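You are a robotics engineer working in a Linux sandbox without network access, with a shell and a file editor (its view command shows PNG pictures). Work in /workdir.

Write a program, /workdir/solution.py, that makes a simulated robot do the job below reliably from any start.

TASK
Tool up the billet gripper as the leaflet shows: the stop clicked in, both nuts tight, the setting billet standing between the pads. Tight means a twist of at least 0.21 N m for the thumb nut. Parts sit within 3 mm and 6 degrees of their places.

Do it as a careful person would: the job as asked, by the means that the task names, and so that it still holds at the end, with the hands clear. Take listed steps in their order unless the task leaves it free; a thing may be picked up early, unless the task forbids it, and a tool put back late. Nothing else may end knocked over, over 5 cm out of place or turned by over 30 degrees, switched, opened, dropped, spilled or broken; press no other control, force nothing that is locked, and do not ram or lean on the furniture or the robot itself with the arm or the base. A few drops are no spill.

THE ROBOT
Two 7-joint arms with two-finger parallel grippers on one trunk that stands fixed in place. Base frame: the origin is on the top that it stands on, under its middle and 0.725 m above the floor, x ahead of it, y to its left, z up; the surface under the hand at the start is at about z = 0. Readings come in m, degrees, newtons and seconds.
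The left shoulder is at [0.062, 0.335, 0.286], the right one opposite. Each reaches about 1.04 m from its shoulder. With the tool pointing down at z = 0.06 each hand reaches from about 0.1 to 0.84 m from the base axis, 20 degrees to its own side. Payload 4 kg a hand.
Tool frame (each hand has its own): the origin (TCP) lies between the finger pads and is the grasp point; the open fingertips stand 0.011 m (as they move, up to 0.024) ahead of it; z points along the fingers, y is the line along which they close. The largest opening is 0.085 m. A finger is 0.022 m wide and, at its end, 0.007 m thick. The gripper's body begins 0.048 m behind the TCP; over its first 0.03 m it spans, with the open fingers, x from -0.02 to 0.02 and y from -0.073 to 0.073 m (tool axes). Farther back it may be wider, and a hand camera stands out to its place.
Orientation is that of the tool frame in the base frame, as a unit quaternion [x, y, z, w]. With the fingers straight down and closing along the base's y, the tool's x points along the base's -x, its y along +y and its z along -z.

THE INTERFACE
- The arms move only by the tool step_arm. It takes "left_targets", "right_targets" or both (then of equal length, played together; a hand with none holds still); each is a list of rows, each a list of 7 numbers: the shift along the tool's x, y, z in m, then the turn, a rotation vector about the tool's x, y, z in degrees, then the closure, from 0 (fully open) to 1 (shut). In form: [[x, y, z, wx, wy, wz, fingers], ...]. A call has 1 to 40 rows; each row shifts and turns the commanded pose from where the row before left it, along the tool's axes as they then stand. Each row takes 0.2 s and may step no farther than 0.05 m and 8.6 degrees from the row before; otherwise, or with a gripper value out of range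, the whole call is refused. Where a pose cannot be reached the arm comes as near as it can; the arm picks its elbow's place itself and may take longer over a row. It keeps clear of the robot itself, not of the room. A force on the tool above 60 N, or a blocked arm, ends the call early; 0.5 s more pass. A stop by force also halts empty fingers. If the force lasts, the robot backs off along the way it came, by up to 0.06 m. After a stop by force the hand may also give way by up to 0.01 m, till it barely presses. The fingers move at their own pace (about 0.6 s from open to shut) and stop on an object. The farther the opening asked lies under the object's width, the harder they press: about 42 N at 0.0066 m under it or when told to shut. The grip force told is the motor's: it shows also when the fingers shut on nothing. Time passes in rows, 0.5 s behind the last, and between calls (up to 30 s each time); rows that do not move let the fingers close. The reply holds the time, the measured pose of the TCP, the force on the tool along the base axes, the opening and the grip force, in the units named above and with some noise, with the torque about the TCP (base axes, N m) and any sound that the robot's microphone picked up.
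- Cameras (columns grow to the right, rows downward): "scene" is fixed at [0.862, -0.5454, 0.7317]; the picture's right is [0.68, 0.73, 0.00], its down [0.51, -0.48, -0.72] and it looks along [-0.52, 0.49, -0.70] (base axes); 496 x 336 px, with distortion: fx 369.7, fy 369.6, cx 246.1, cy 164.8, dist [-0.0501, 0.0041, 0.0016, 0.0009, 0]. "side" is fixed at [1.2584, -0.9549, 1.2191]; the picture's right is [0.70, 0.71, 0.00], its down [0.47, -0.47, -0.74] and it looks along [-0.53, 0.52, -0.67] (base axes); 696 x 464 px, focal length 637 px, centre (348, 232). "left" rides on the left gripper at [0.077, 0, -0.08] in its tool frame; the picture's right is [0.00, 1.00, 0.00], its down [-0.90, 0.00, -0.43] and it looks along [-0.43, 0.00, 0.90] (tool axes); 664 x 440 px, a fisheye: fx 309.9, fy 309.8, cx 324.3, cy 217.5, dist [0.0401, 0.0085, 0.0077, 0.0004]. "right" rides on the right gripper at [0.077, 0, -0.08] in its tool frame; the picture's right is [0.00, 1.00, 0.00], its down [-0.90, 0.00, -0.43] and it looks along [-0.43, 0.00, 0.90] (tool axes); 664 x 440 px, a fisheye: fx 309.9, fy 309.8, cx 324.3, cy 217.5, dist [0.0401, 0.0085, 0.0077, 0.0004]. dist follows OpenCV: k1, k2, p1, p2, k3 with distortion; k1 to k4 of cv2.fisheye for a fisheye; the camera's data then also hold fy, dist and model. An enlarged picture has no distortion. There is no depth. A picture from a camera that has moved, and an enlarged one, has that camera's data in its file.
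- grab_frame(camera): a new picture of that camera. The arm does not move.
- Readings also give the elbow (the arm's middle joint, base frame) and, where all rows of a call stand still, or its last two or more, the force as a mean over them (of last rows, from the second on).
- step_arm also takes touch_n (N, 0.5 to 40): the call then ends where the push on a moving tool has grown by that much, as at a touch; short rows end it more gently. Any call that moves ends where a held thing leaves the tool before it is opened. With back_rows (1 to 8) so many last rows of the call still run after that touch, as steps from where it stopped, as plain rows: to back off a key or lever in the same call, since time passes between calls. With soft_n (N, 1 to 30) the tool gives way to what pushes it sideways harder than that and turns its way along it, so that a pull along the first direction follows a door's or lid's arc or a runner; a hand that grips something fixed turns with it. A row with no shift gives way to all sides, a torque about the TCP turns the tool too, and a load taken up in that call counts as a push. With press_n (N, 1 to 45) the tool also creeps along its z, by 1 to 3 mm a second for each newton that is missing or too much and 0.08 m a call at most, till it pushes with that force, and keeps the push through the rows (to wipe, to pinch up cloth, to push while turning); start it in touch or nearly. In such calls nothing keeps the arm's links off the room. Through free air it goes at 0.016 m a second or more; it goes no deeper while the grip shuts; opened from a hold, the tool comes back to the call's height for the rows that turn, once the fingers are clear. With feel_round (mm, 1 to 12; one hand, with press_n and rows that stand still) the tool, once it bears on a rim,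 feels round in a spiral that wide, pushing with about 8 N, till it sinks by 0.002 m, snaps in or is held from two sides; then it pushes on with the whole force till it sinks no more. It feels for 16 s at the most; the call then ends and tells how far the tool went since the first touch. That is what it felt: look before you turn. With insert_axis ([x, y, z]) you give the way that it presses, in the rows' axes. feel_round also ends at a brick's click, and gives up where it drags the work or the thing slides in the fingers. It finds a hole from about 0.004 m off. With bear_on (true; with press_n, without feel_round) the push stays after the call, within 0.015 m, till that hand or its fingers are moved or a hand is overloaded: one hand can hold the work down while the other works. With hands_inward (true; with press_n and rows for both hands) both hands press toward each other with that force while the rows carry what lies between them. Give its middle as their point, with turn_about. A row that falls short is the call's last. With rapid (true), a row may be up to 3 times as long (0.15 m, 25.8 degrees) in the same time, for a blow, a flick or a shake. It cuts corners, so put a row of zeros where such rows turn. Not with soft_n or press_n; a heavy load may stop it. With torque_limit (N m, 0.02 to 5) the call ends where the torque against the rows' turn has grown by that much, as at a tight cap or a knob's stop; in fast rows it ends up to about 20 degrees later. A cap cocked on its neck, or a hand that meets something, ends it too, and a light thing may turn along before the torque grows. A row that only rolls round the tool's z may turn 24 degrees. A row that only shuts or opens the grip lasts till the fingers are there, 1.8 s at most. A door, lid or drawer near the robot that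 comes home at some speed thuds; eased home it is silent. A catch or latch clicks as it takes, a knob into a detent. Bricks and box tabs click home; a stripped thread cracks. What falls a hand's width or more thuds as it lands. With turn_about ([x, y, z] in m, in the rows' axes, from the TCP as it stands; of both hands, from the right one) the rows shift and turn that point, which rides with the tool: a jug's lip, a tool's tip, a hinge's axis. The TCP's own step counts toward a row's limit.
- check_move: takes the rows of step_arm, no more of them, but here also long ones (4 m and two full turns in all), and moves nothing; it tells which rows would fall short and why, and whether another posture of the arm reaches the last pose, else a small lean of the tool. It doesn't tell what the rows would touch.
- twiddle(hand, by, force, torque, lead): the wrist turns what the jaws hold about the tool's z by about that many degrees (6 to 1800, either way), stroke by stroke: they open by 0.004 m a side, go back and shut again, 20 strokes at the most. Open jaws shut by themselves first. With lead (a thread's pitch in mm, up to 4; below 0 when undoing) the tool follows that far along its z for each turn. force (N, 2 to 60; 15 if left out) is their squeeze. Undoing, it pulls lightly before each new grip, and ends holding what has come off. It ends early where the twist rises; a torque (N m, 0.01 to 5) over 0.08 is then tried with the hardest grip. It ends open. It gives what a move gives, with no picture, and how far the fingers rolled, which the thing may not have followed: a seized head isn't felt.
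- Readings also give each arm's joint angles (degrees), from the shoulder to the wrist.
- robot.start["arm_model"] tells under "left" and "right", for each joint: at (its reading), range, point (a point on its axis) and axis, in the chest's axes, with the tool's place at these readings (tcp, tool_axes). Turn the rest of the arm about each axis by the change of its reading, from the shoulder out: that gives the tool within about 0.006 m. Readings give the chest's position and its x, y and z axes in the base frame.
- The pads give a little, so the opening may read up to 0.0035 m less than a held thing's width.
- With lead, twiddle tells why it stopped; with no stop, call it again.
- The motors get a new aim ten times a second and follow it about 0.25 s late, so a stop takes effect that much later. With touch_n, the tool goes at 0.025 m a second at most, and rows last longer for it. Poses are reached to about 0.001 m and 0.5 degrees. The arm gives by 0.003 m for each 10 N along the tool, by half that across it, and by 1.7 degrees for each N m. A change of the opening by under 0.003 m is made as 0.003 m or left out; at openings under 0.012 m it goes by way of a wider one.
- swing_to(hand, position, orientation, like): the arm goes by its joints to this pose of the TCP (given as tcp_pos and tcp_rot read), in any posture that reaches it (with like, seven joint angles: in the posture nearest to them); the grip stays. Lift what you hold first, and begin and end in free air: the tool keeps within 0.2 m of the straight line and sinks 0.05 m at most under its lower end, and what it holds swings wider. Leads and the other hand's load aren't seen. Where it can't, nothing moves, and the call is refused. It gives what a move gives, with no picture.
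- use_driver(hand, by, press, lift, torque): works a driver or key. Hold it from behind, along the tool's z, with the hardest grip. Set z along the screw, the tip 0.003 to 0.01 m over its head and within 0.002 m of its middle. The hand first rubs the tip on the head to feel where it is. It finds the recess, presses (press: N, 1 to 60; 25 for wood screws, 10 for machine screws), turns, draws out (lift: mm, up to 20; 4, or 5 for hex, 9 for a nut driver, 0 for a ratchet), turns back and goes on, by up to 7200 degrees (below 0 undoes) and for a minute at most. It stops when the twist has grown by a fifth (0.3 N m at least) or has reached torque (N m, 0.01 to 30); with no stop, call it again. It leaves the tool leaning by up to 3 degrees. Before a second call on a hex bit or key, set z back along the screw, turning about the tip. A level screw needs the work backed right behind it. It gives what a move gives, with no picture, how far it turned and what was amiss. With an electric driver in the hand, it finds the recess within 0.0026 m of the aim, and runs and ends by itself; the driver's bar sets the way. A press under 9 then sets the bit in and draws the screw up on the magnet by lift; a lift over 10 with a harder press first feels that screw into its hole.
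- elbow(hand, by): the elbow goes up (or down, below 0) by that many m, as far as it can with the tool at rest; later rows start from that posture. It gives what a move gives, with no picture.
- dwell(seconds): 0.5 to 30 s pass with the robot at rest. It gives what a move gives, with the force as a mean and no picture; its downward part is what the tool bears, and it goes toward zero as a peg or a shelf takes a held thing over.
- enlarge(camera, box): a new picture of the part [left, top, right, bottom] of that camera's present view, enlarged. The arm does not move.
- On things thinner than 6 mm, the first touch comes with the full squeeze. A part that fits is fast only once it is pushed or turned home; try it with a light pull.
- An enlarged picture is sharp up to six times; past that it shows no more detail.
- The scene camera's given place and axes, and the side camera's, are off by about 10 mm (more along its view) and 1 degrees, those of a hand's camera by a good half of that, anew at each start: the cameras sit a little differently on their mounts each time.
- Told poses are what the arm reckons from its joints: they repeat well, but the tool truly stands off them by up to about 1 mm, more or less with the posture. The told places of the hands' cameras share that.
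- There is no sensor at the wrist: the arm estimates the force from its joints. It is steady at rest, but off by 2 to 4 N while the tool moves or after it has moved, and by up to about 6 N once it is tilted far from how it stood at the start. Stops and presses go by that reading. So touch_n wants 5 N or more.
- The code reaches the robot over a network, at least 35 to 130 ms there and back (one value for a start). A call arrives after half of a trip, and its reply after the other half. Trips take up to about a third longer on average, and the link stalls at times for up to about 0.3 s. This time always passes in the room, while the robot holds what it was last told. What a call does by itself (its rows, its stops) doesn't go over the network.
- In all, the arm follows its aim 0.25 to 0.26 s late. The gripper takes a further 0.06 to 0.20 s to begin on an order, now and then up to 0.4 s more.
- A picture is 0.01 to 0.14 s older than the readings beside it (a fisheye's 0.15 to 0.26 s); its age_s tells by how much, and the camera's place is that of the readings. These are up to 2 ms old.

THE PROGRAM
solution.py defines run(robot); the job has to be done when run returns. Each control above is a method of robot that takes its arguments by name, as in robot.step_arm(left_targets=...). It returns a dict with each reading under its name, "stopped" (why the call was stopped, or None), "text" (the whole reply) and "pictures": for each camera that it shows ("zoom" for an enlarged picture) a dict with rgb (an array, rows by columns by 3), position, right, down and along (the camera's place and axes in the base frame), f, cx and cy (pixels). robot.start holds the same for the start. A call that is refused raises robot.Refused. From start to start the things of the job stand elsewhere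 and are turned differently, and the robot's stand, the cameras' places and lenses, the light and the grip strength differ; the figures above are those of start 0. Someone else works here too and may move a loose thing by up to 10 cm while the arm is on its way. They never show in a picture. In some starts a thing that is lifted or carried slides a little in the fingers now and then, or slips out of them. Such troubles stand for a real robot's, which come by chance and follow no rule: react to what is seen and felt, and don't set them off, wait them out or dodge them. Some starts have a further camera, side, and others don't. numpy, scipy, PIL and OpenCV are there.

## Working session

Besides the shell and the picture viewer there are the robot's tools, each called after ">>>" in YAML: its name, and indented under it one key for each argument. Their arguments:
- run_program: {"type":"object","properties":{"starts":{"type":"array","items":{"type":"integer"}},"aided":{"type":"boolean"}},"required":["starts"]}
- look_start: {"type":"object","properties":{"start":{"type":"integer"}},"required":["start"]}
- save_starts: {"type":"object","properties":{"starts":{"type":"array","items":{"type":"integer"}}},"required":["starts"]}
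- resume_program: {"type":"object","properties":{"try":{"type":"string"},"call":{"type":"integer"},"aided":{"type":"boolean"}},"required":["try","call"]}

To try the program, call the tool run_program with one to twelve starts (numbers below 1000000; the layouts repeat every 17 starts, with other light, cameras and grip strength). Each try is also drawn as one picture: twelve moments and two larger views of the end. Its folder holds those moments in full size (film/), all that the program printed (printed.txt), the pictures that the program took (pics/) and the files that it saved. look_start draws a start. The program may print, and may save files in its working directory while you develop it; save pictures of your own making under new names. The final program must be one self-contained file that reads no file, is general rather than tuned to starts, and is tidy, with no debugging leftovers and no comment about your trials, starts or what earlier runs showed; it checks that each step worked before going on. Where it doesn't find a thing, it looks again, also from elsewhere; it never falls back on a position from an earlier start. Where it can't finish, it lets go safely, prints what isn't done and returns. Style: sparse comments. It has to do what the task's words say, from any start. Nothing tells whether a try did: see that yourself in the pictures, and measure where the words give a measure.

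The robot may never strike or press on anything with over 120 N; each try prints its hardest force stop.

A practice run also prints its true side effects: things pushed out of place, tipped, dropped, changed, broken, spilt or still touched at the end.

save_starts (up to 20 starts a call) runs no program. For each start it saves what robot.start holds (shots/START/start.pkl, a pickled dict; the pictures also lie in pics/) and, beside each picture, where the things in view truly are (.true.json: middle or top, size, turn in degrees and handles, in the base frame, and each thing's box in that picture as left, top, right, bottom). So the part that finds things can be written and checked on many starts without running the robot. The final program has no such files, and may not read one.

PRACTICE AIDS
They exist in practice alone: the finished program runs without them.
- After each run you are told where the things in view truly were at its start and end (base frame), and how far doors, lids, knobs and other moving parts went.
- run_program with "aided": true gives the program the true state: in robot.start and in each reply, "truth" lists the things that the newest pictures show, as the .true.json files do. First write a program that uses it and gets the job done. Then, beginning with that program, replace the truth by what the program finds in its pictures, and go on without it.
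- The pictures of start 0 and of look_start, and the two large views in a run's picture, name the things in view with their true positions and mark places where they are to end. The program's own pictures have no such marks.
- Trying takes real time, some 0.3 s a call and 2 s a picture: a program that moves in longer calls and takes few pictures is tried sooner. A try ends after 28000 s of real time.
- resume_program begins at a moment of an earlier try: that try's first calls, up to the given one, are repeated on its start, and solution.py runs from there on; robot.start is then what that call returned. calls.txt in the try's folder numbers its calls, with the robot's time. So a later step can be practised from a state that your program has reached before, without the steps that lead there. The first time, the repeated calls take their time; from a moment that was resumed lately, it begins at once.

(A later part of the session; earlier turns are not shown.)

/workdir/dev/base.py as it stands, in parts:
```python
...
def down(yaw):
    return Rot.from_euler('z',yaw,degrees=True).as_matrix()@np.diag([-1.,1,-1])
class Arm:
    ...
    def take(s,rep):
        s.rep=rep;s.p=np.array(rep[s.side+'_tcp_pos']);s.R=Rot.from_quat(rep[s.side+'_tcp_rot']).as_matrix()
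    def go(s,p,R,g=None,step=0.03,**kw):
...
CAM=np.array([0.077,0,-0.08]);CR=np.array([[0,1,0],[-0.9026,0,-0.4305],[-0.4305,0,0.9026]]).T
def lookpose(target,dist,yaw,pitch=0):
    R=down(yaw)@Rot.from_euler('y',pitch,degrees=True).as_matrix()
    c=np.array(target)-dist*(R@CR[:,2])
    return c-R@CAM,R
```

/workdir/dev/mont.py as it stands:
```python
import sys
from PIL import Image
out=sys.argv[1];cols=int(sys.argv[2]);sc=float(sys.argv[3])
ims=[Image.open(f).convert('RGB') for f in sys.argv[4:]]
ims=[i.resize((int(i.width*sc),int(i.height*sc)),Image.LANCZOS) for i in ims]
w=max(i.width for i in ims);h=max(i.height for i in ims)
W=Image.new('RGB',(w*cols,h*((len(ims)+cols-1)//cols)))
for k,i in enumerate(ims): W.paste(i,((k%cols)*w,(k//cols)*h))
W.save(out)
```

View /workdir/pics/m.png

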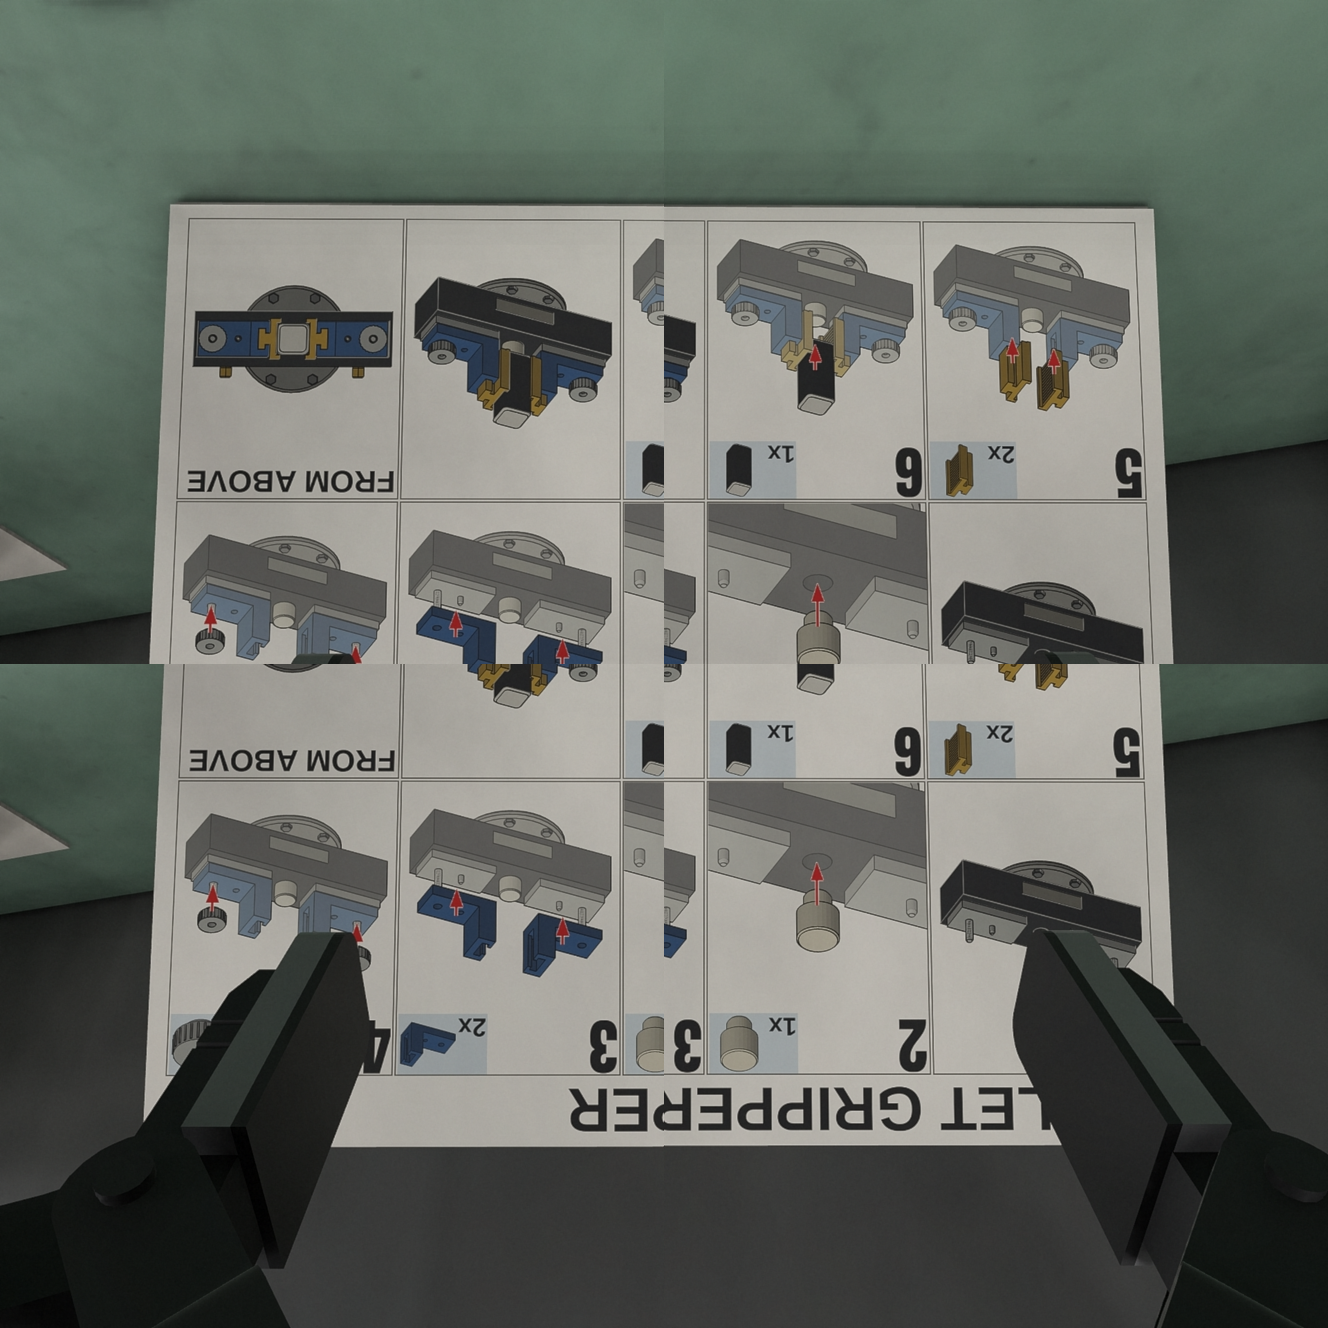

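View /workdir/pics/m2.png

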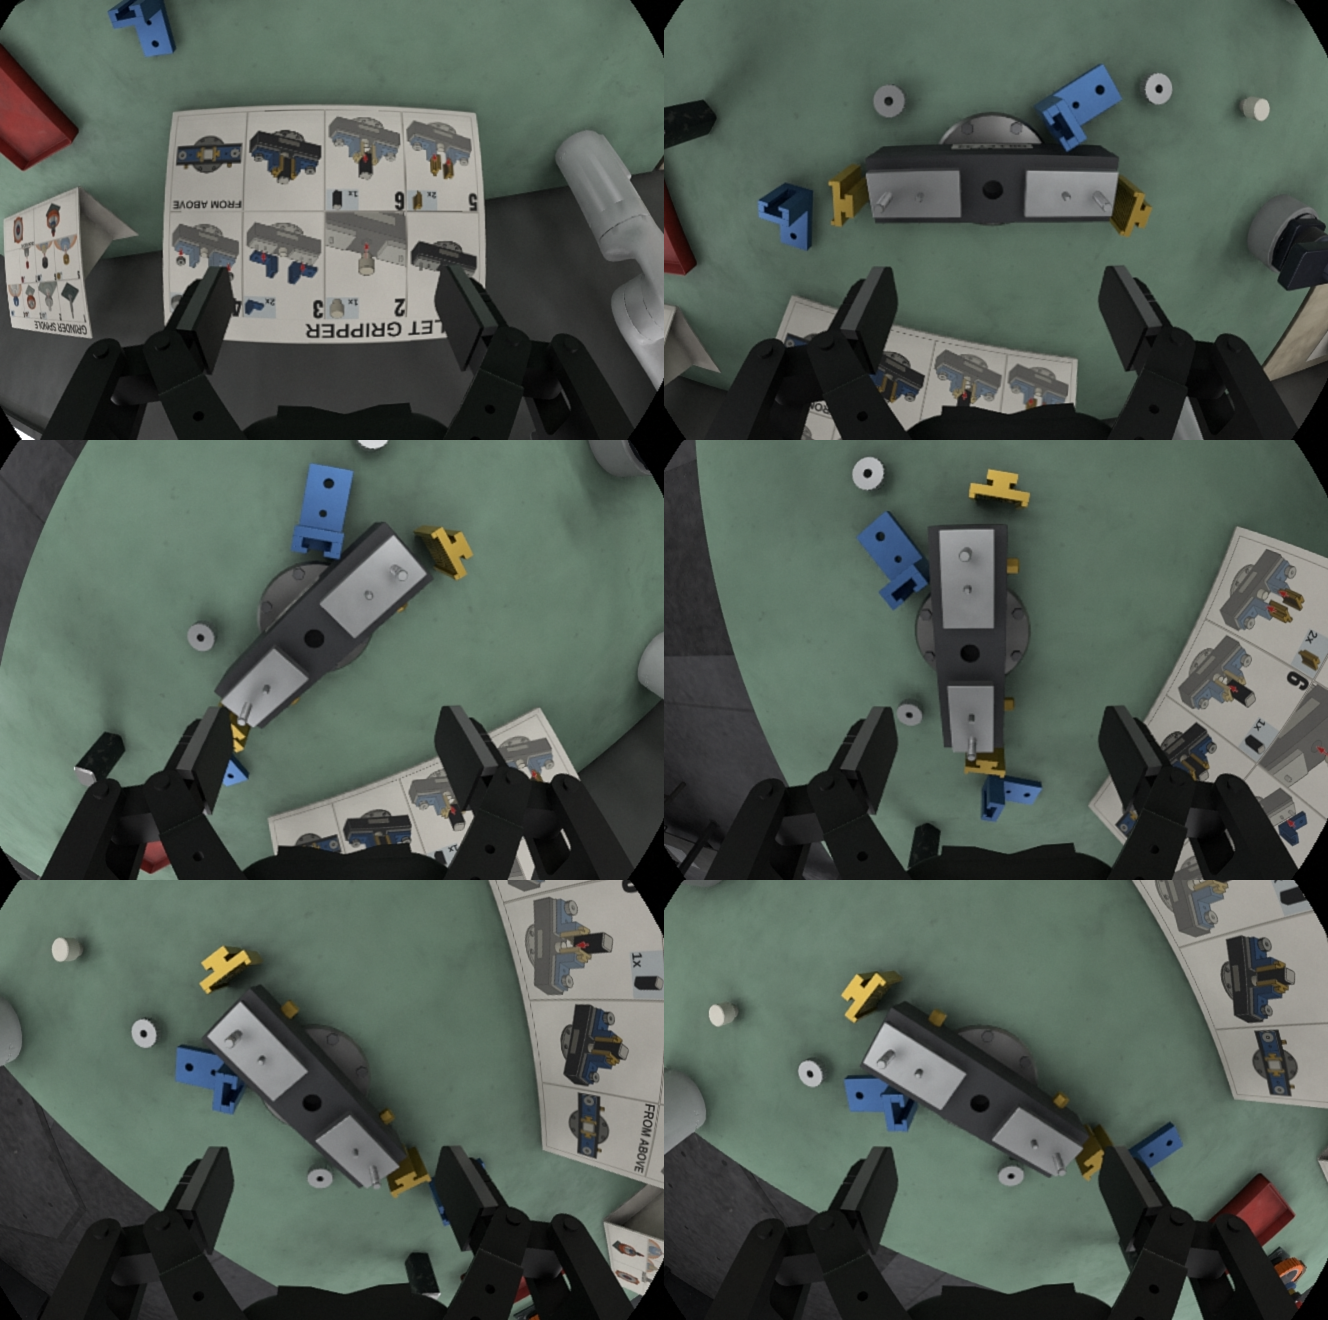

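```bash
cd /workdir && python3 dev/mont.py pics/m.png 2 1 shots/{2,4,12,5}/pics/000_side.png; python3 dev/mont.py pics/m2.png 2 0.75 shots/{2,4,12,5}/pics/000_{left,right}.png
```

```text
(no output)
```

View /workdir/pics/m.png

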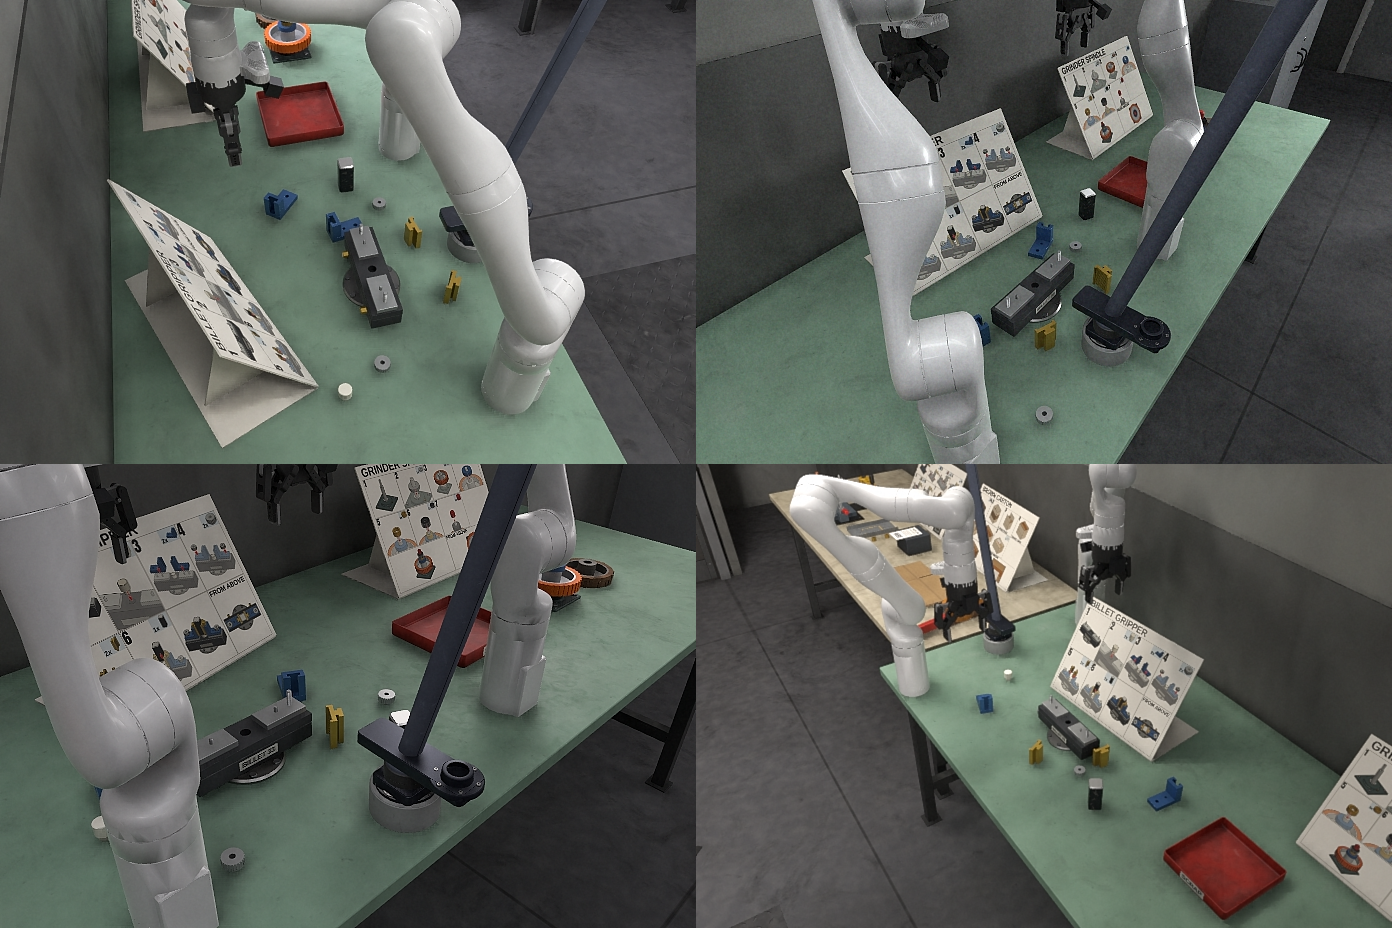

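View /workdir/pics/m2.png

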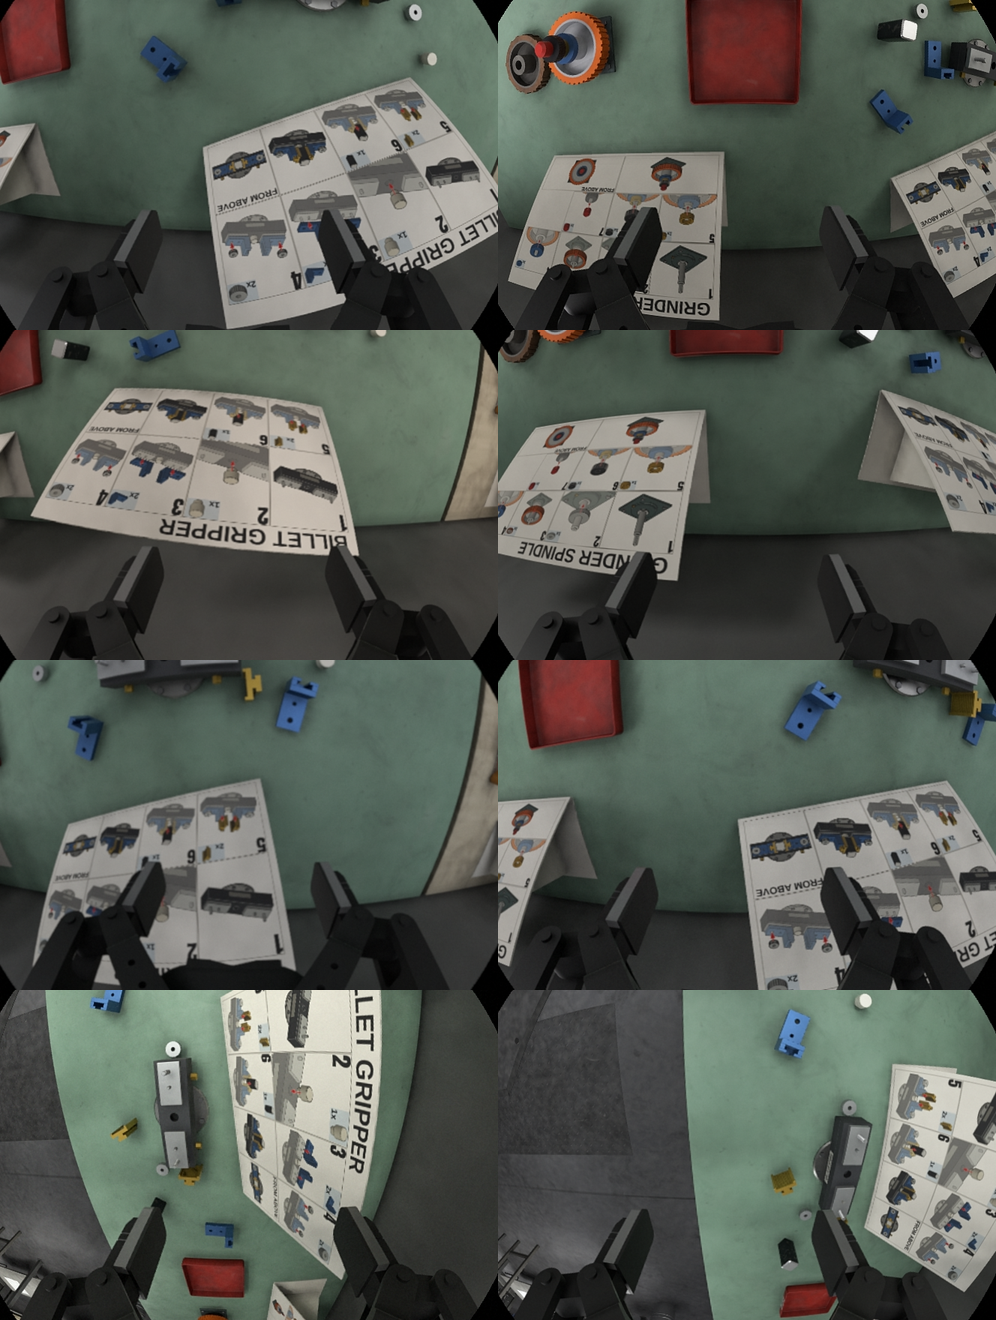

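```bash
cd /workdir && cat > dev/cam0.py <<'EOF'
import numpy as np, pickle, cv2
from scipy.spatial.transform import Rotation as Rot
def proj(p,X):
    R=np.array([p['right'],p['down'],p['along']]);c=(np.asarray(X)-p['position'])@R.T
    f=p['f'];fy=p.get('fy',f);m=p.get('model')
    if m=='fisheye':
        r=np.hypot(c[...,0],c[...,1]);t=np.arctan2(r,c[...,2]);k=p['dist']
        td=t*(1+k[0]*t**2+k[1]*t**4+k[2]*t**6+k[3]*t**8);s=td/np.maximum(r,1e-9);x=c[...,0]*s;y=c[...,1]*s
    else:
        x=c[...,0]/c[...,2];y=c[...,1]/c[...,2]
        if m=='radial':
            k=p['dist'];r2=x*x+y*y;s=1+k[0]*r2+k[1]*r2**2
            x,y=x*s+2*k[2]*x*y+k[3]*(r2+2*x*x),y*s+k[2]*(r2+2*y*y)+2*k[3]*x*y
    return np.stack([f*x+p['cx'],fy*y+p['cy']],-1)
def ortho(p,z,x0,x1,y0,y1,res):
    xs=np.arange(x0,x1,res);ys=np.arange(y1,y0,-res)
    X,Y=np.meshgrid(xs,ys);uv=proj(p,np.stack([X,Y,0*X+z],-1)).astype(np.float32)
    return cv2.remap(p['rgb'],uv[...,0],uv[...,1],cv2.INTER_LINEAR)
def start(s): return pickle.load(open(f'/workdir/shots/{s}/start.pkl','rb'))
EOF
cat > /tmp/a.py <<'EOF'
import sys;sys.path.insert(0,'dev')
from cam0 import *
from PIL import Image
for s in range(17):
    st=start(s);o=[]
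    for h in('left','right'):
        p=st['pictures'][h];R=Rot.from_quat(st[h+'_tcp_rot']).as_matrix()
        o+=[np.round(R.T@(p['position']-st[h+'_tcp_pos']),3),np.round(R.T@p['along'],2),p['cx'],p['cy']]
    print(s,*o,np.round(st['left_joint angles']).astype(int),np.round(st['right_joint angles']).astype(int))
ims=[]
for s in (0,5,2,4,12,1):
    st=start(s);im=ortho(st['pictures']['left'],0,-0.15,1.05,-0.6,0.6,0.003).copy()
    for g in np.arange(-0.1,1.01,0.1):
        for h in np.arange(-0.5,0.6,0.1): cv2.circle(im,(int((g+.15)/.003),int((.6-h)/.003)),1+(abs(g)<.01 or abs(h)<.01),(255,0,0),-1)
    ims.append(im)
Image.fromarray(np.vstack([np.hstack(ims[:3]),np.hstack(ims[3:])])).save('pics/m.png')
ims=[]
for s,c in ((12,'side'),(4,'side'),(2,'scene'),(12,'scene'),(4,'scene'),(5,'side')):
    p=start(s)['pictures'][c];im=p['rgb'].copy();a=np.linspace(0,2*np.pi,30)
    def line(X): cv2.polylines(im,[proj(p,np.array(X)).astype(np.int32)],False,(255,0,0))
    for z in (0,0.04): line(np.c_[0.047*np.cos(a),0.047*np.sin(a),0*a+z])
    line([[0.06,0.03,0.11],[0.06,-0.03,0.11],[-0.1,-0.03,0.11],[-0.1,0.03,0.11],[0.06,0.03,0.11]])
    line([[-0.01-0.3*t,0,0.11+t] for t in np.linspace(0,0.5,10)])
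    u=proj(p,np.array([0,0,0.15])).astype(int);im=np.pad(im,((150,150),(150,150),(0,0)))
    ims.append(cv2.resize(im[u[1]:u[1]+300,u[0]:u[0]+300],(420,420)))
Image.fromarray(np.vstack([np.hstack(ims[:3]),np.hstack(ims[3:])])).save('pics/m2.png')
EOF
python3 /tmp/a.py
```

```text
0 [ 0.077  0.    -0.08 ] [-0.43 -0.    0.9 ] 324.3 217.5 [ 0.077  0.    -0.081] [-0.43  0.    0.9 ] 324.3 217.5 [ 23  12 -19  84   4  85 138] [117 -32  72 104  31  87 130]
1 [ 0.077 -0.    -0.079] [-0.43  0.    0.9 ] 324.3 217.5 [ 0.077  0.    -0.08 ] [-0.43  0.    0.9 ] 324.3 217.5 [ 21  22 -17  70   6  89 143] [-44  32 -80  88  32  86 143]
2 [ 0.077 -0.    -0.08 ] [-0.43 -0.    0.9 ] 324.3 217.5 [ 0.077 -0.    -0.081] [-0.43 -0.    0.9 ] 324.3 217.5 [ 50  37  10  52  -6  91 138] [  -2    5   31   94   -3   81 -146]
3 [ 0.077  0.    -0.08 ] [-0.43 -0.    0.9 ] 324.3 217.5 [ 0.077 -0.    -0.081] [-0.43  0.    0.9 ] 324.3 217.5 [ 33  12  -7  81   2  88 140] [-39  33 -77  86  32  86 141]
4 [ 0.077  0.    -0.08 ] [-0.43 -0.    0.9 ] 324.3 217.5 [ 0.077  0.    -0.08 ] [-0.43 -0.    0.9 ] 324.3 217.5 [ 37  28  -3  55   2  97 141] [   3   20   43   76  -14   89 -141]
5 [ 0.077  0.    -0.079] [-0.43 -0.    0.9 ] 324.3 217.5 [ 0.077 -0.    -0.08 ] [-0.43  0.    0.9 ] 324.3 217.5 [ 25  24 -16  63   6  94 141] [114 -32  68 102  30  91 132]
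6 [ 0.077 -0.    -0.079] [-0.43  0.    0.9 ] 324.3 217.5 [ 0.077 -0.    -0.081] [-0.43  0.    0.9 ] 324.3 217.5 [  8  15 -22  81   5  86 150] [-40  34 -77  93  34  80 140]
7 [ 0.077  0.    -0.08 ] [-0.43 -0.    0.9 ] 324.3 217.5 [ 0.077 -0.    -0.08 ] [-0.43 -0.    0.9 ] 324.3 217.5 [  6  24 -36  82  14  78 137] [-43  33 -84  85  33  91 141]
8 [ 0.077  0.    -0.08 ] [-0.43 -0.    0.9 ] 324.3 217.5 [ 0.077 -0.    -0.08 ] [-0.43 -0.    0.9 ] 324.3 217.5 [  8  15 -22  83   6  83 150] [-38  19 -75  90  19  85 142]
9 [ 0.077 -0.    -0.08 ] [-0.43  0.    0.9 ] 324.3 217.5 [ 0.077  0.    -0.08 ] [-0.43  0.    0.9 ] 324.3 217.5 [-10  20 -49  83  14  84 141] [-44  39 -86  92  39  86 135]
10 [ 0.077 -0.    -0.08 ] [-0.43  0.    0.9 ] 324.3 217.5 [ 0.077 -0.    -0.081] [-0.43  0.    0.9 ] 324.3 217.5 [ 17  36 -24  62  14  84 142] [118 -30  72 100  29  91 132]
11 [ 0.077  0.    -0.08 ] [-0.43  0.    0.9 ] 324.3 217.5 [ 0.077  0.    -0.081] [-0.43  0.    0.9 ] 324.3 217.5 [  6  20 -31  82  10  81 143] [-43  17 -78  88  17  88 145]
12 [ 0.077 -0.    -0.08 ] [-0.43 -0.    0.9 ] 324.3 217.5 [ 0.077 -0.    -0.08 ] [-0.43 -0.    0.9 ] 324.3 217.5 [-13  14 -41  97   9  73 151] [-11  20 -46  94  15  72 142]
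13 [ 0.077  0.    -0.079] [-0.43 -0.    0.9 ] 324.3 217.5 [ 0.077 -0.    -0.08 ] [-0.43 -0.    0.9 ] 324.3 217.5 [ -4  19 -38  92  12  74 144] [-13  17 -48  87  13  82 144]
14 [ 0.077 -0.    -0.08 ] [-0.43  0.    0.9 ] 324.3 217.5 [ 0.077 -0.    -0.08 ] [-0.43  0.    0.9 ] 324.3 217.5 [ 26  12 -16  80   3  88 138] [-31  32 -68  87  30  81 142]
15 [ 0.077 -0.    -0.08 ] [-0.43  0.    0.9 ] 324.3 217.5 [ 0.077 -0.    -0.081] [-0.43 -0.    0.9 ] 324.3 217.5 [ 19   7 -18  89   2  85 143] [  35   28   62   83  -25   83 -152]
16 [ 0.077 -0.    -0.08 ] [-0.43 -0.    0.9 ] 324.3 217.5 [ 0.077 -0.    -0.08 ] [-0.43 -0.    0.9 ] 324.3 217.5 [ -1  15 -32  88   8  79 149] [-28  39 -66  80  35  84 142]
```

View /workdir/pics/m.png

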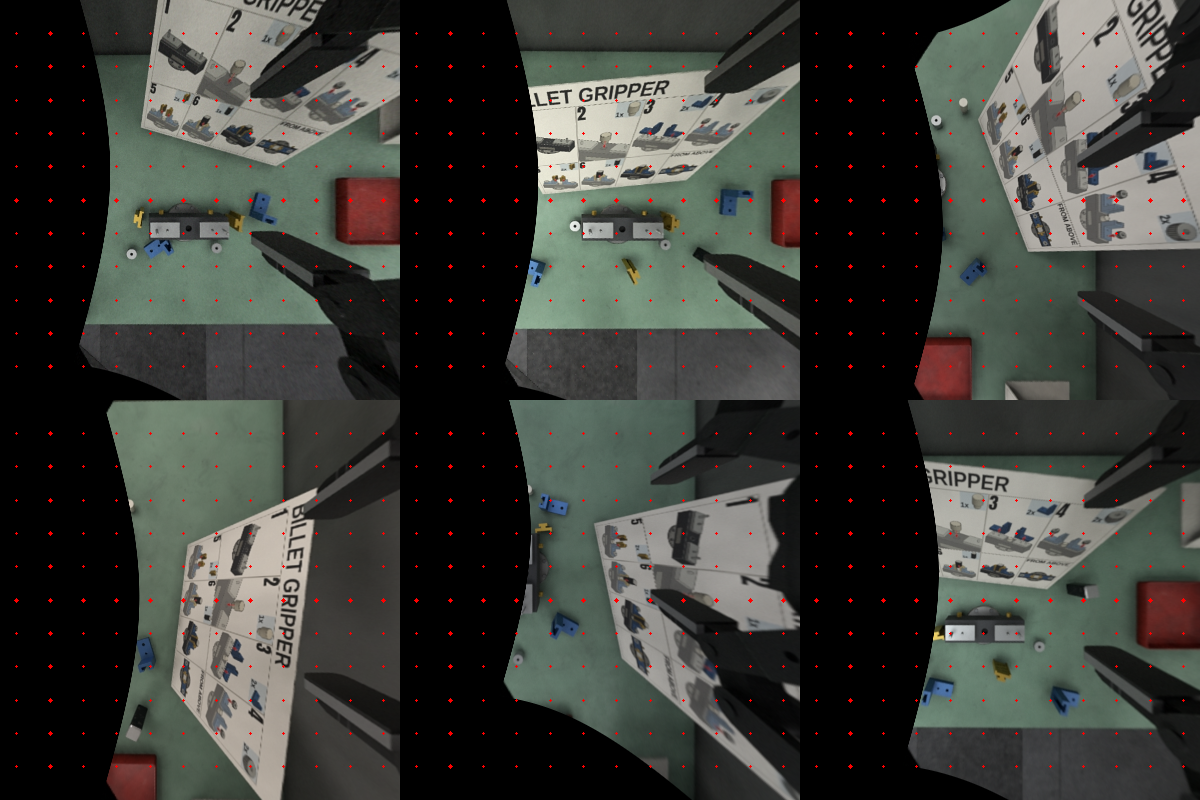

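View /workdir/pics/m2.png

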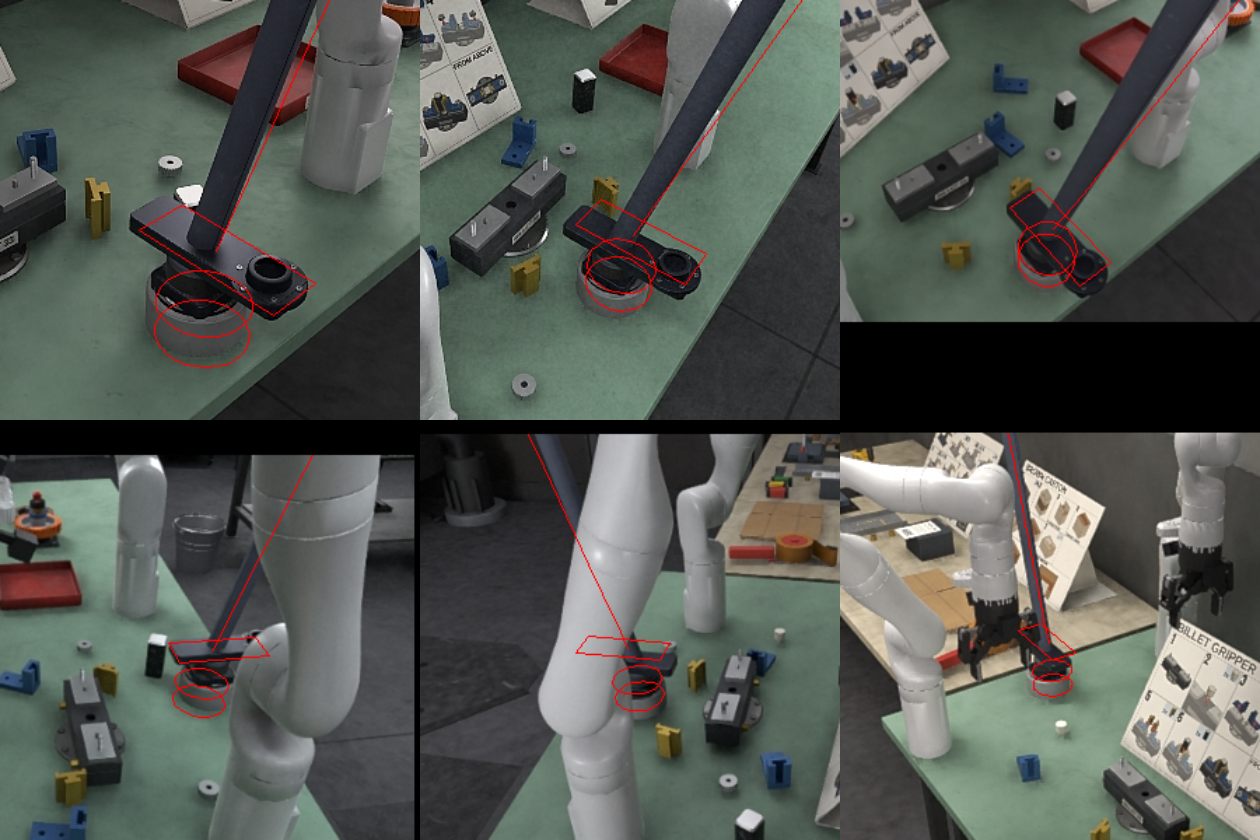

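```bash
cd /workdir
cat > dev/kin.py <<'EOF'
import numpy as np
def rz(a):
    a=np.asarray(a,float);c,s,o=np.cos(a),np.sin(a),0*a
    return np.stack([c,-s,o,s,c,o,o,o,o+1],-1).reshape(a.shape+(3,3))
def ry(a):
    a=np.asarray(a,float);c,s,o=np.cos(a),np.sin(a),0*a
    return np.stack([c,o,s,o,o+1,o,-s,o,c],-1).reshape(a.shape+(3,3))
L1,L2,L3=0.4208,0.3143,0.3095
def fk(side,q):
    g=1 if side=='left' else -1
    a=np.radians(q)*np.array([-g,1,g,1,g,1,g])
    A=rz(a[...,0])@ry(a[...,1]);S=np.array([0.06,0.33*g,0.2858])+g*0.0118*A[...,1]
    B=A@rz(a[...,2]);E=S+L1*A[...,2]+g*0.0064*B[...,1]
    C=B@ry(a[...,3]);W=E+g*0.0064*B[...,1]+L2*C[...,2]
    R=C@rz(a[...,4])@ry(a[...,5])@rz(a[...,6]+np.pi)
    return S,E,W,W+L3*R[...,2],R
def ik(side,p,R,sw):
    g=1 if side=='left' else -1
    W=np.array(p)-L3*R[:,2]-[0.06,0.33*g,0.2858];off=0
    for _ in range(4):
        w=W-off;d=np.linalg.norm(w);u=w/d
        c=np.clip((L1**2+d*d-L2**2)/(2*L1*d),-1,1)
        h=np.cross([0,0,1],u);h/=np.linalg.norm(h);v=np.cross(u,h)
        n=np.cos(sw)*v+np.sin(sw)*h
        e=c*u+np.sqrt(1-c*c)*n;y3=np.cross(n,u)
        a1=np.arctan2(e[1],e[0]);a2=np.arccos(e[2])
        if e[:2]@u[:2]<0: a1=np.arctan2(-e[1],-e[0]);a2=-a2
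        A=rz(a1)@ry(a2);off=g*(0.0118*A[:,1]+0.0128*y3)
    y=A.T@y3;a3=np.arctan2(-y[0],y[1]);a4=np.arccos(np.clip((d*d-L1**2-L2**2)/(2*L1*L2),-1,1))
    M=(A@rz(a3)@ry(a4)).T@R@rz(np.pi)
    a=[a1,a2,a3,a4,np.arctan2(M[1,2],M[0,2]),np.arccos(M[2,2]),np.arctan2(M[2,1],-M[2,0])]
    return np.degrees(a)*np.array([-g,1,g,1,g,1,g])
def swivel(side,q):
    S,E,W,_,_=fk(side,np.array(q));u=(W-S)/np.linalg.norm(W-S);h=np.cross([0,0,1],u);h/=np.linalg.norm(h);v=np.cross(u,h)
    return np.degrees(np.arctan2((E-S)@h,(E-S)@v))
EOF
cat > /tmp/a.py <<'EOF'
import sys;sys.path.insert(0,'dev')
from cam0 import *
from kin import *
np.set_printoptions(precision=1,suppress=True,linewidth=200)
for s in (0,1,2,4,9,15):
    st=start(s)
    for h in('left','right'):
        q=np.array(st['arm_model'][h]['at']);S,E,W,p,R=fk(h,q);Rt=Rot.from_quat(st[h+'_tcp_rot']).as_matrix();sw=swivel(h,q)
        print(s,h,(p-st[h+'_tcp_pos'])*1e3,(E-st[h+'_elbow'])*1e3,np.degrees(Rot.from_matrix(R.T@Rt).as_rotvec()),round(sw),ik(h,p,R,np.radians(sw))-q)
EOF
python3 /tmp/a.py
cat dev/base.py dev/kin.py > solution.py; cat >> solution.py <<'EOF'
np.set_printoptions(precision=2,suppress=True,linewidth=200)
def swing(a,p,R,sw=0):
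    q=ik(a.side,p,R,np.radians(sw))
    t=time.time()
    try: rep=a.r.swing_to(hand=a.side,position=[float(x) for x in p],orientation=Rot.from_matrix(R).as_quat().tolist(),like=q.tolist())
    except a.r.Refused as e:
        print('REFUSED',q,e);return False
    a.take(rep);qq=np.array(rep[a.side+'_joint angles'])
    print('swing',q.round(),'dq',(qq-q).round(),'err',(a.p-p)*1e3,np.degrees(Rot.from_matrix(a.R.T@R).as_rotvec()),rep['stopped'],rep['clock'],round(time.time()-t,1))
    return True
def run(robot):
    a=Arm(robot,'right');l=Arm(robot,'left')
    out=[]
    def shot(tag,X,half):
        a.take(robot.dwell(seconds=0.5))
        c=CR.T@(a.R.T@(np.array(X)-a.p)-CAM);r=np.hypot(*c[:2]);t=np.arctan2(r,c[2]);u=310*t*(1+.04*t*t)*c[:2]/r+[324,217]
        r=robot.enlarge(camera='right',box=[int(u[0]-half),int(max(0,u[1]-half)),int(u[0]+half),int(min(439,u[1]+half))])
        out.append((tag,dict(r['pictures']['zoom']),a.p.copy(),a.R.copy(),a.rep['right_joint angles']))
    swing(l,[0.45,0.29,0.42],down(180),-5)
    print(l.rep['text'])
    B=[0.40,-0.06,0.06]
    swing(a,[0.40,-0.06,0.22],down(100));shot('body',B,160)
    for yaw in (160,220,280,340):
        a.go([0.40,-0.06,0.22],down(yaw));print(swivel('right',a.rep['right_joint angles']));shot('body',B,160)
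    for p in ([0.32,-0.06,0.22],[0.32,-0.16,0.22],[0.45,-0.16,0.2]):
        a.go(p,down(340));print(swivel('right',a.rep['right_joint angles']));shot('body',B,140)
    swing(a,*lookpose(B,0.30,90,-25));shot('body',B,140)
    swing(a,*lookpose(B,0.34,110,-42));shot('body',B,130)
    for tag,X,yaws in (('pad',[0.447,-0.188,0.027],(100,190,280,350)),('finger',[0.641,-0.279,0.026],(60,150,240,330)),('nut',[0.561,-0.127,0.009],(100,200)),('stop',[0.22,-0.178,0.015],(150,250)),('billet',[0.664,0.041,0.04],(80,330))):
        for yaw in yaws:
            p=np.array(X)+[0,0,0.15]+down(yaw)[:,0]*0.04
            if swing(a,p,down(yaw)): shot(tag,X,65 if tag in('pad','finger','billet') else 50)
        yaw={'pad':70,'finger':-20,'nut':70,'stop':200,'billet':60}[tag]
        if swing(a,*lookpose(X,0.30,yaw,-35 if tag!='stop' else -20)): shot(tag,X,50)
        a.go(a.p+[0,0,0.06],a.R)
    pickle.dump(out,open('views.pkl','wb'))
EOF
```

```text
0 left [17.4 19.2 -1.6] [ 8.5  9.4 -0.4] [ 0. -0.  0.] 6 [-2.3  0.2 -3.  -0.1  0.6  0.1 -0.7]
0 right [ 16.7 -14.9 -12.8] [ 8.4 -7.4 -5.9] [ 0.  -0.1  0. ] -50 [-173.7   65.6 -175.5   -3.1    1.6    0.7   -1. ]
1 left [15.4 20.5 -2.8] [ 7.5  9.7 -0.9] [ 0.  0. -0.] 9 [-0.8  0.1 -1.2 -0.   0.5  0.1 -0.4]
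1 right [ 12.3 -18.3 -13.5] [ 5.7 -9.3 -7. ] [-0.  0. -0.] -43 [-0.1  0.2 -0.4 -0.   0.3  0.2 -0.3]
2 left [17.4 19.1  2.5] [8.3 9.2 0.8] [-0. -0.  0.] -7 [-0.2 -0.  -0.4 -0.   0.2 -0.  -0.1]
2 right [-14.4 -21.6   1.4] [ -7.5 -10.9   0.9] [ 0.1  0.  -0. ] 3 [-7.3 -0.2 -8.3 -0.2  0.8  0.  -1.1]
4 left [16.4 20.1 -0.6] [ 7.9 10.2 -0.1] [-0.  0.  0.] 2 [-0.4  0.  -0.8 -0.   0.4  0.  -0.3]
4 right [-15.6 -19.7   5.9] [ -7.6 -10.1   3.3] [ 0.  0. -0.] 18 [-0.8 -0.2 -1.3 -0.   0.5 -0.1 -0.5]
9 left [15.3 19.9 -6.2] [ 7.2  9.7 -3. ] [ 0.  0. -0.] 20 [-0.7  0.3 -1.3 -0.   0.5  0.1 -0.5]
9 right [ 13.2 -15.4 -16.1] [ 6.4 -7.5 -7.7] [ 0.  0. -0.] -51 [-0.   0.1 -0.2 -0.   0.1  0.1 -0.1]
15 left [15.5 20.5 -0.8] [ 8.1 10.4 -0.6] [ 0. -0.  0.] 4 [-4.7  0.3 -5.4 -0.1  0.7  0.1 -0.8]
15 right [-10.  -21.6  10.8] [ -5.  -10.3   5.4] [-0.1  0.  -0. ] 31 [-0.3 -0.2 -0.6 -0.   0.4 -0.1 -0.3]
```

>>> run_program:
  starts: [1]
  aided: true

```text
start 1: the program ran to its end; ended at 200 s after 93 calls; force stops 0; side effects: none; picture: runs/004_start1/film.png
truly, at the start (base frame, m): gripper finger middle [0.271, -0.254, 0.026], turned -12.0 degrees; jaw pad middle [0.269, -0.083, 0.027], turned 101.0 degrees; gripper finger middle [0.641, -0.279, 0.026], turned -13.0 degrees; jaw pad middle [0.447, -0.188, 0.027], turned -106.0 degrees; setting billet middle [0.664, 0.041, 0.04], turned 10.0 degrees; thumb nut middle [0.192, -0.121, 0.009], turned 73.0 degrees; thumb nut middle [0.561, -0.127, 0.009], turned 60.0 degrees; end stop middle [0.22, -0.178, 0.015], turned -102.0 degrees; leaflet middle [0.39, 0.158, 0.133], turned -6.0 degrees
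truly, at the end (base frame, m): gripper finger middle [0.271, -0.254, 0.026], turned -12.0 degrees; jaw pad middle [0.269, -0.083, 0.027], turned 101.0 degrees; gripper finger middle [0.641, -0.279, 0.026], turned -13.0 degrees; jaw pad middle [0.447, -0.188, 0.027], turned -106.0 degrees; setting billet middle [0.664, 0.041, 0.04], turned 10.0 degrees; thumb nut middle [0.192, -0.121, 0.009], turned 73.0 degrees; thumb nut middle [0.561, -0.127, 0.009], turned 60.0 degrees; end stop middle [0.22, -0.178, 0.015], turned -102.0 degrees; leaflet middle [0.39, 0.158, 0.133], turned -6.0 degrees; red scrap tray middle [0.95, -0.032, 0.015], turned 0.0 degrees
.15 -0.03] None 92.0 5.9
go [ 0.39 -0.33  0.21] err [-0.1 -0.2  1. ] [-0.05 -0.18 -0.05] None [-26.9, 13.8, 5.7, 122.3, -42.0, 60.1, -50.6] 94.1
swing [   4.   40.   -0.   73.    0.   67. -124.] dq [-2.  0.  0. -0. -0.  0.  3.] err [ 0.5   0.74 -0.4 ] [ 0.11 -0.2   0.1 ] None 98.5 2.7
swing [  5.  48.  -0.  57.   0.  75. -35.] dq [-3.  0. -1. -0.  1.  0.  2.] err [ 0.26  0.2  -0.6 ] [ 0.14  0.08 -0.13] None 105.1 3.5
swing [10. 47.  0. 60. -0. 73. 50.] dq [-3.  0. -1.  0.  1. -0.  2.] err [ 0.2   0.16 -0.2 ] [0.2  0.11 0.1 ] None 111.2 4.0
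swing [ 10.  39.   0.  75.  -0.  66. 140.] dq [-4.  0. -2. -0.  2. -0.  1.] err [0.54 0.3  0.2 ] [-0.16  0.28  0.09] None 117.7 3.4
swing [ 36.  22.  -0. 128.  74.  30.  58.] dq [-4.  0.  1. -0.  2. -2.  2.] err [-0.23  0.16  0.03] [-0.28  0.01 -0.2 ] None 123.7 3.2
go [ 0.5  -0.23  0.21] err [-0.3 -0.3  0. ] [0.21 0.21 0.17] None [24.0, 14.2, -8.5, 122.6, 58.7, 34.5, 80.7] 126.0
swing [  20.   38.    0.   81.   -0.   61. -100.] dq [-2.  0.  2. -0. -1.  0.  4.] err [0.05 0.39 0.1 ] [0.   0.   0.14] None 135.7 6.9
swing [24. 44. -0. 69.  0. 67. -4.] dq [-3.  0. -1. -0.  1.  0.  2.] err [ 0.51  0.32 -0.4 ] [0.23 0.04 0.15] None 142.6 3.8
swing [-12.  31.   0. 113. -54.  44. -55.] dq [-3. -0.  2.  0.  1.  2.  2.] err [ 0.34 -0.33  0.03] [-0.22  0.14 -0.18] None 147.2 2.2
go [ 0.51 -0.27  0.2 ] err [-0.4 -0.1  0.3] [-0.05 -0.18 -0.05] None [-12.6, 24.7, 4.1, 109.5, -47.4, 54.1, -62.2] 149.7
swing [ 40.   3.   0. 135.  -0.  43. -70.] dq [-7.  0. -1. -0.  0. -0.  6.] err [-0.24  0.3   0.1 ] [-0.06 -0.22 -0.02] None 152.9 2.5
swing [ 53.   6.   0. 131.  -0.  43.  17.] dq [-7.  0. -1. -0.  0.  0.  5.] err [-0.08  0.31  0.  ] [-0.1   0.35  0.05] None 159.1 3.6
swing [ 35.  26.   0. 103.  -5.  71. -12.] dq [-3.  0.  0. -0.  1.  0.  3.] err [-0.47 -0.08  0.06] [ 0.05  0.13 -0.13] None 162.7 1.8
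go [ 0.33 -0.14  0.24] err [ 0.  -0.1  0.6] [ 0.04 -0.22 -0.01] None [32.0, 21.5, 0.4, 96.9, -4.0, 81.1, -10.3] 164.9
swing [  31.   61.   -0.   27.    0.   92. -131.] dq [-2.  0.  1. -1. -1.  1.  2.] err [-0.05  0.19 -0.6 ] [-0.03 -0.32  0.02] None 171.6 4.3
swing [ 37.  64.  -0.  21.   0.  95. 113.] dq [-2.  0. -1. -0.  1.  0.  2.] err [-0.16  0.2  -0.2 ] [-0.11  0.03 -0.02] None 185.8 7.6
swing [ 14.  32.   0. 103. -54.  31. -90.] dq [-2.  0.  1. -0. -1.  2.  3.] err [-0.03 -0.34  0.13] [ 0.02 -0.08  0.11] None 197.9 7.4
go [ 0.59 -0.09  0.23] err [-0.2 -0.3 -0.2] [-0.04 -0.15  0.01] None [15.4, 26.8, 6.5, 98.5, -47.4, 40.8, -97.0] 200.0
```

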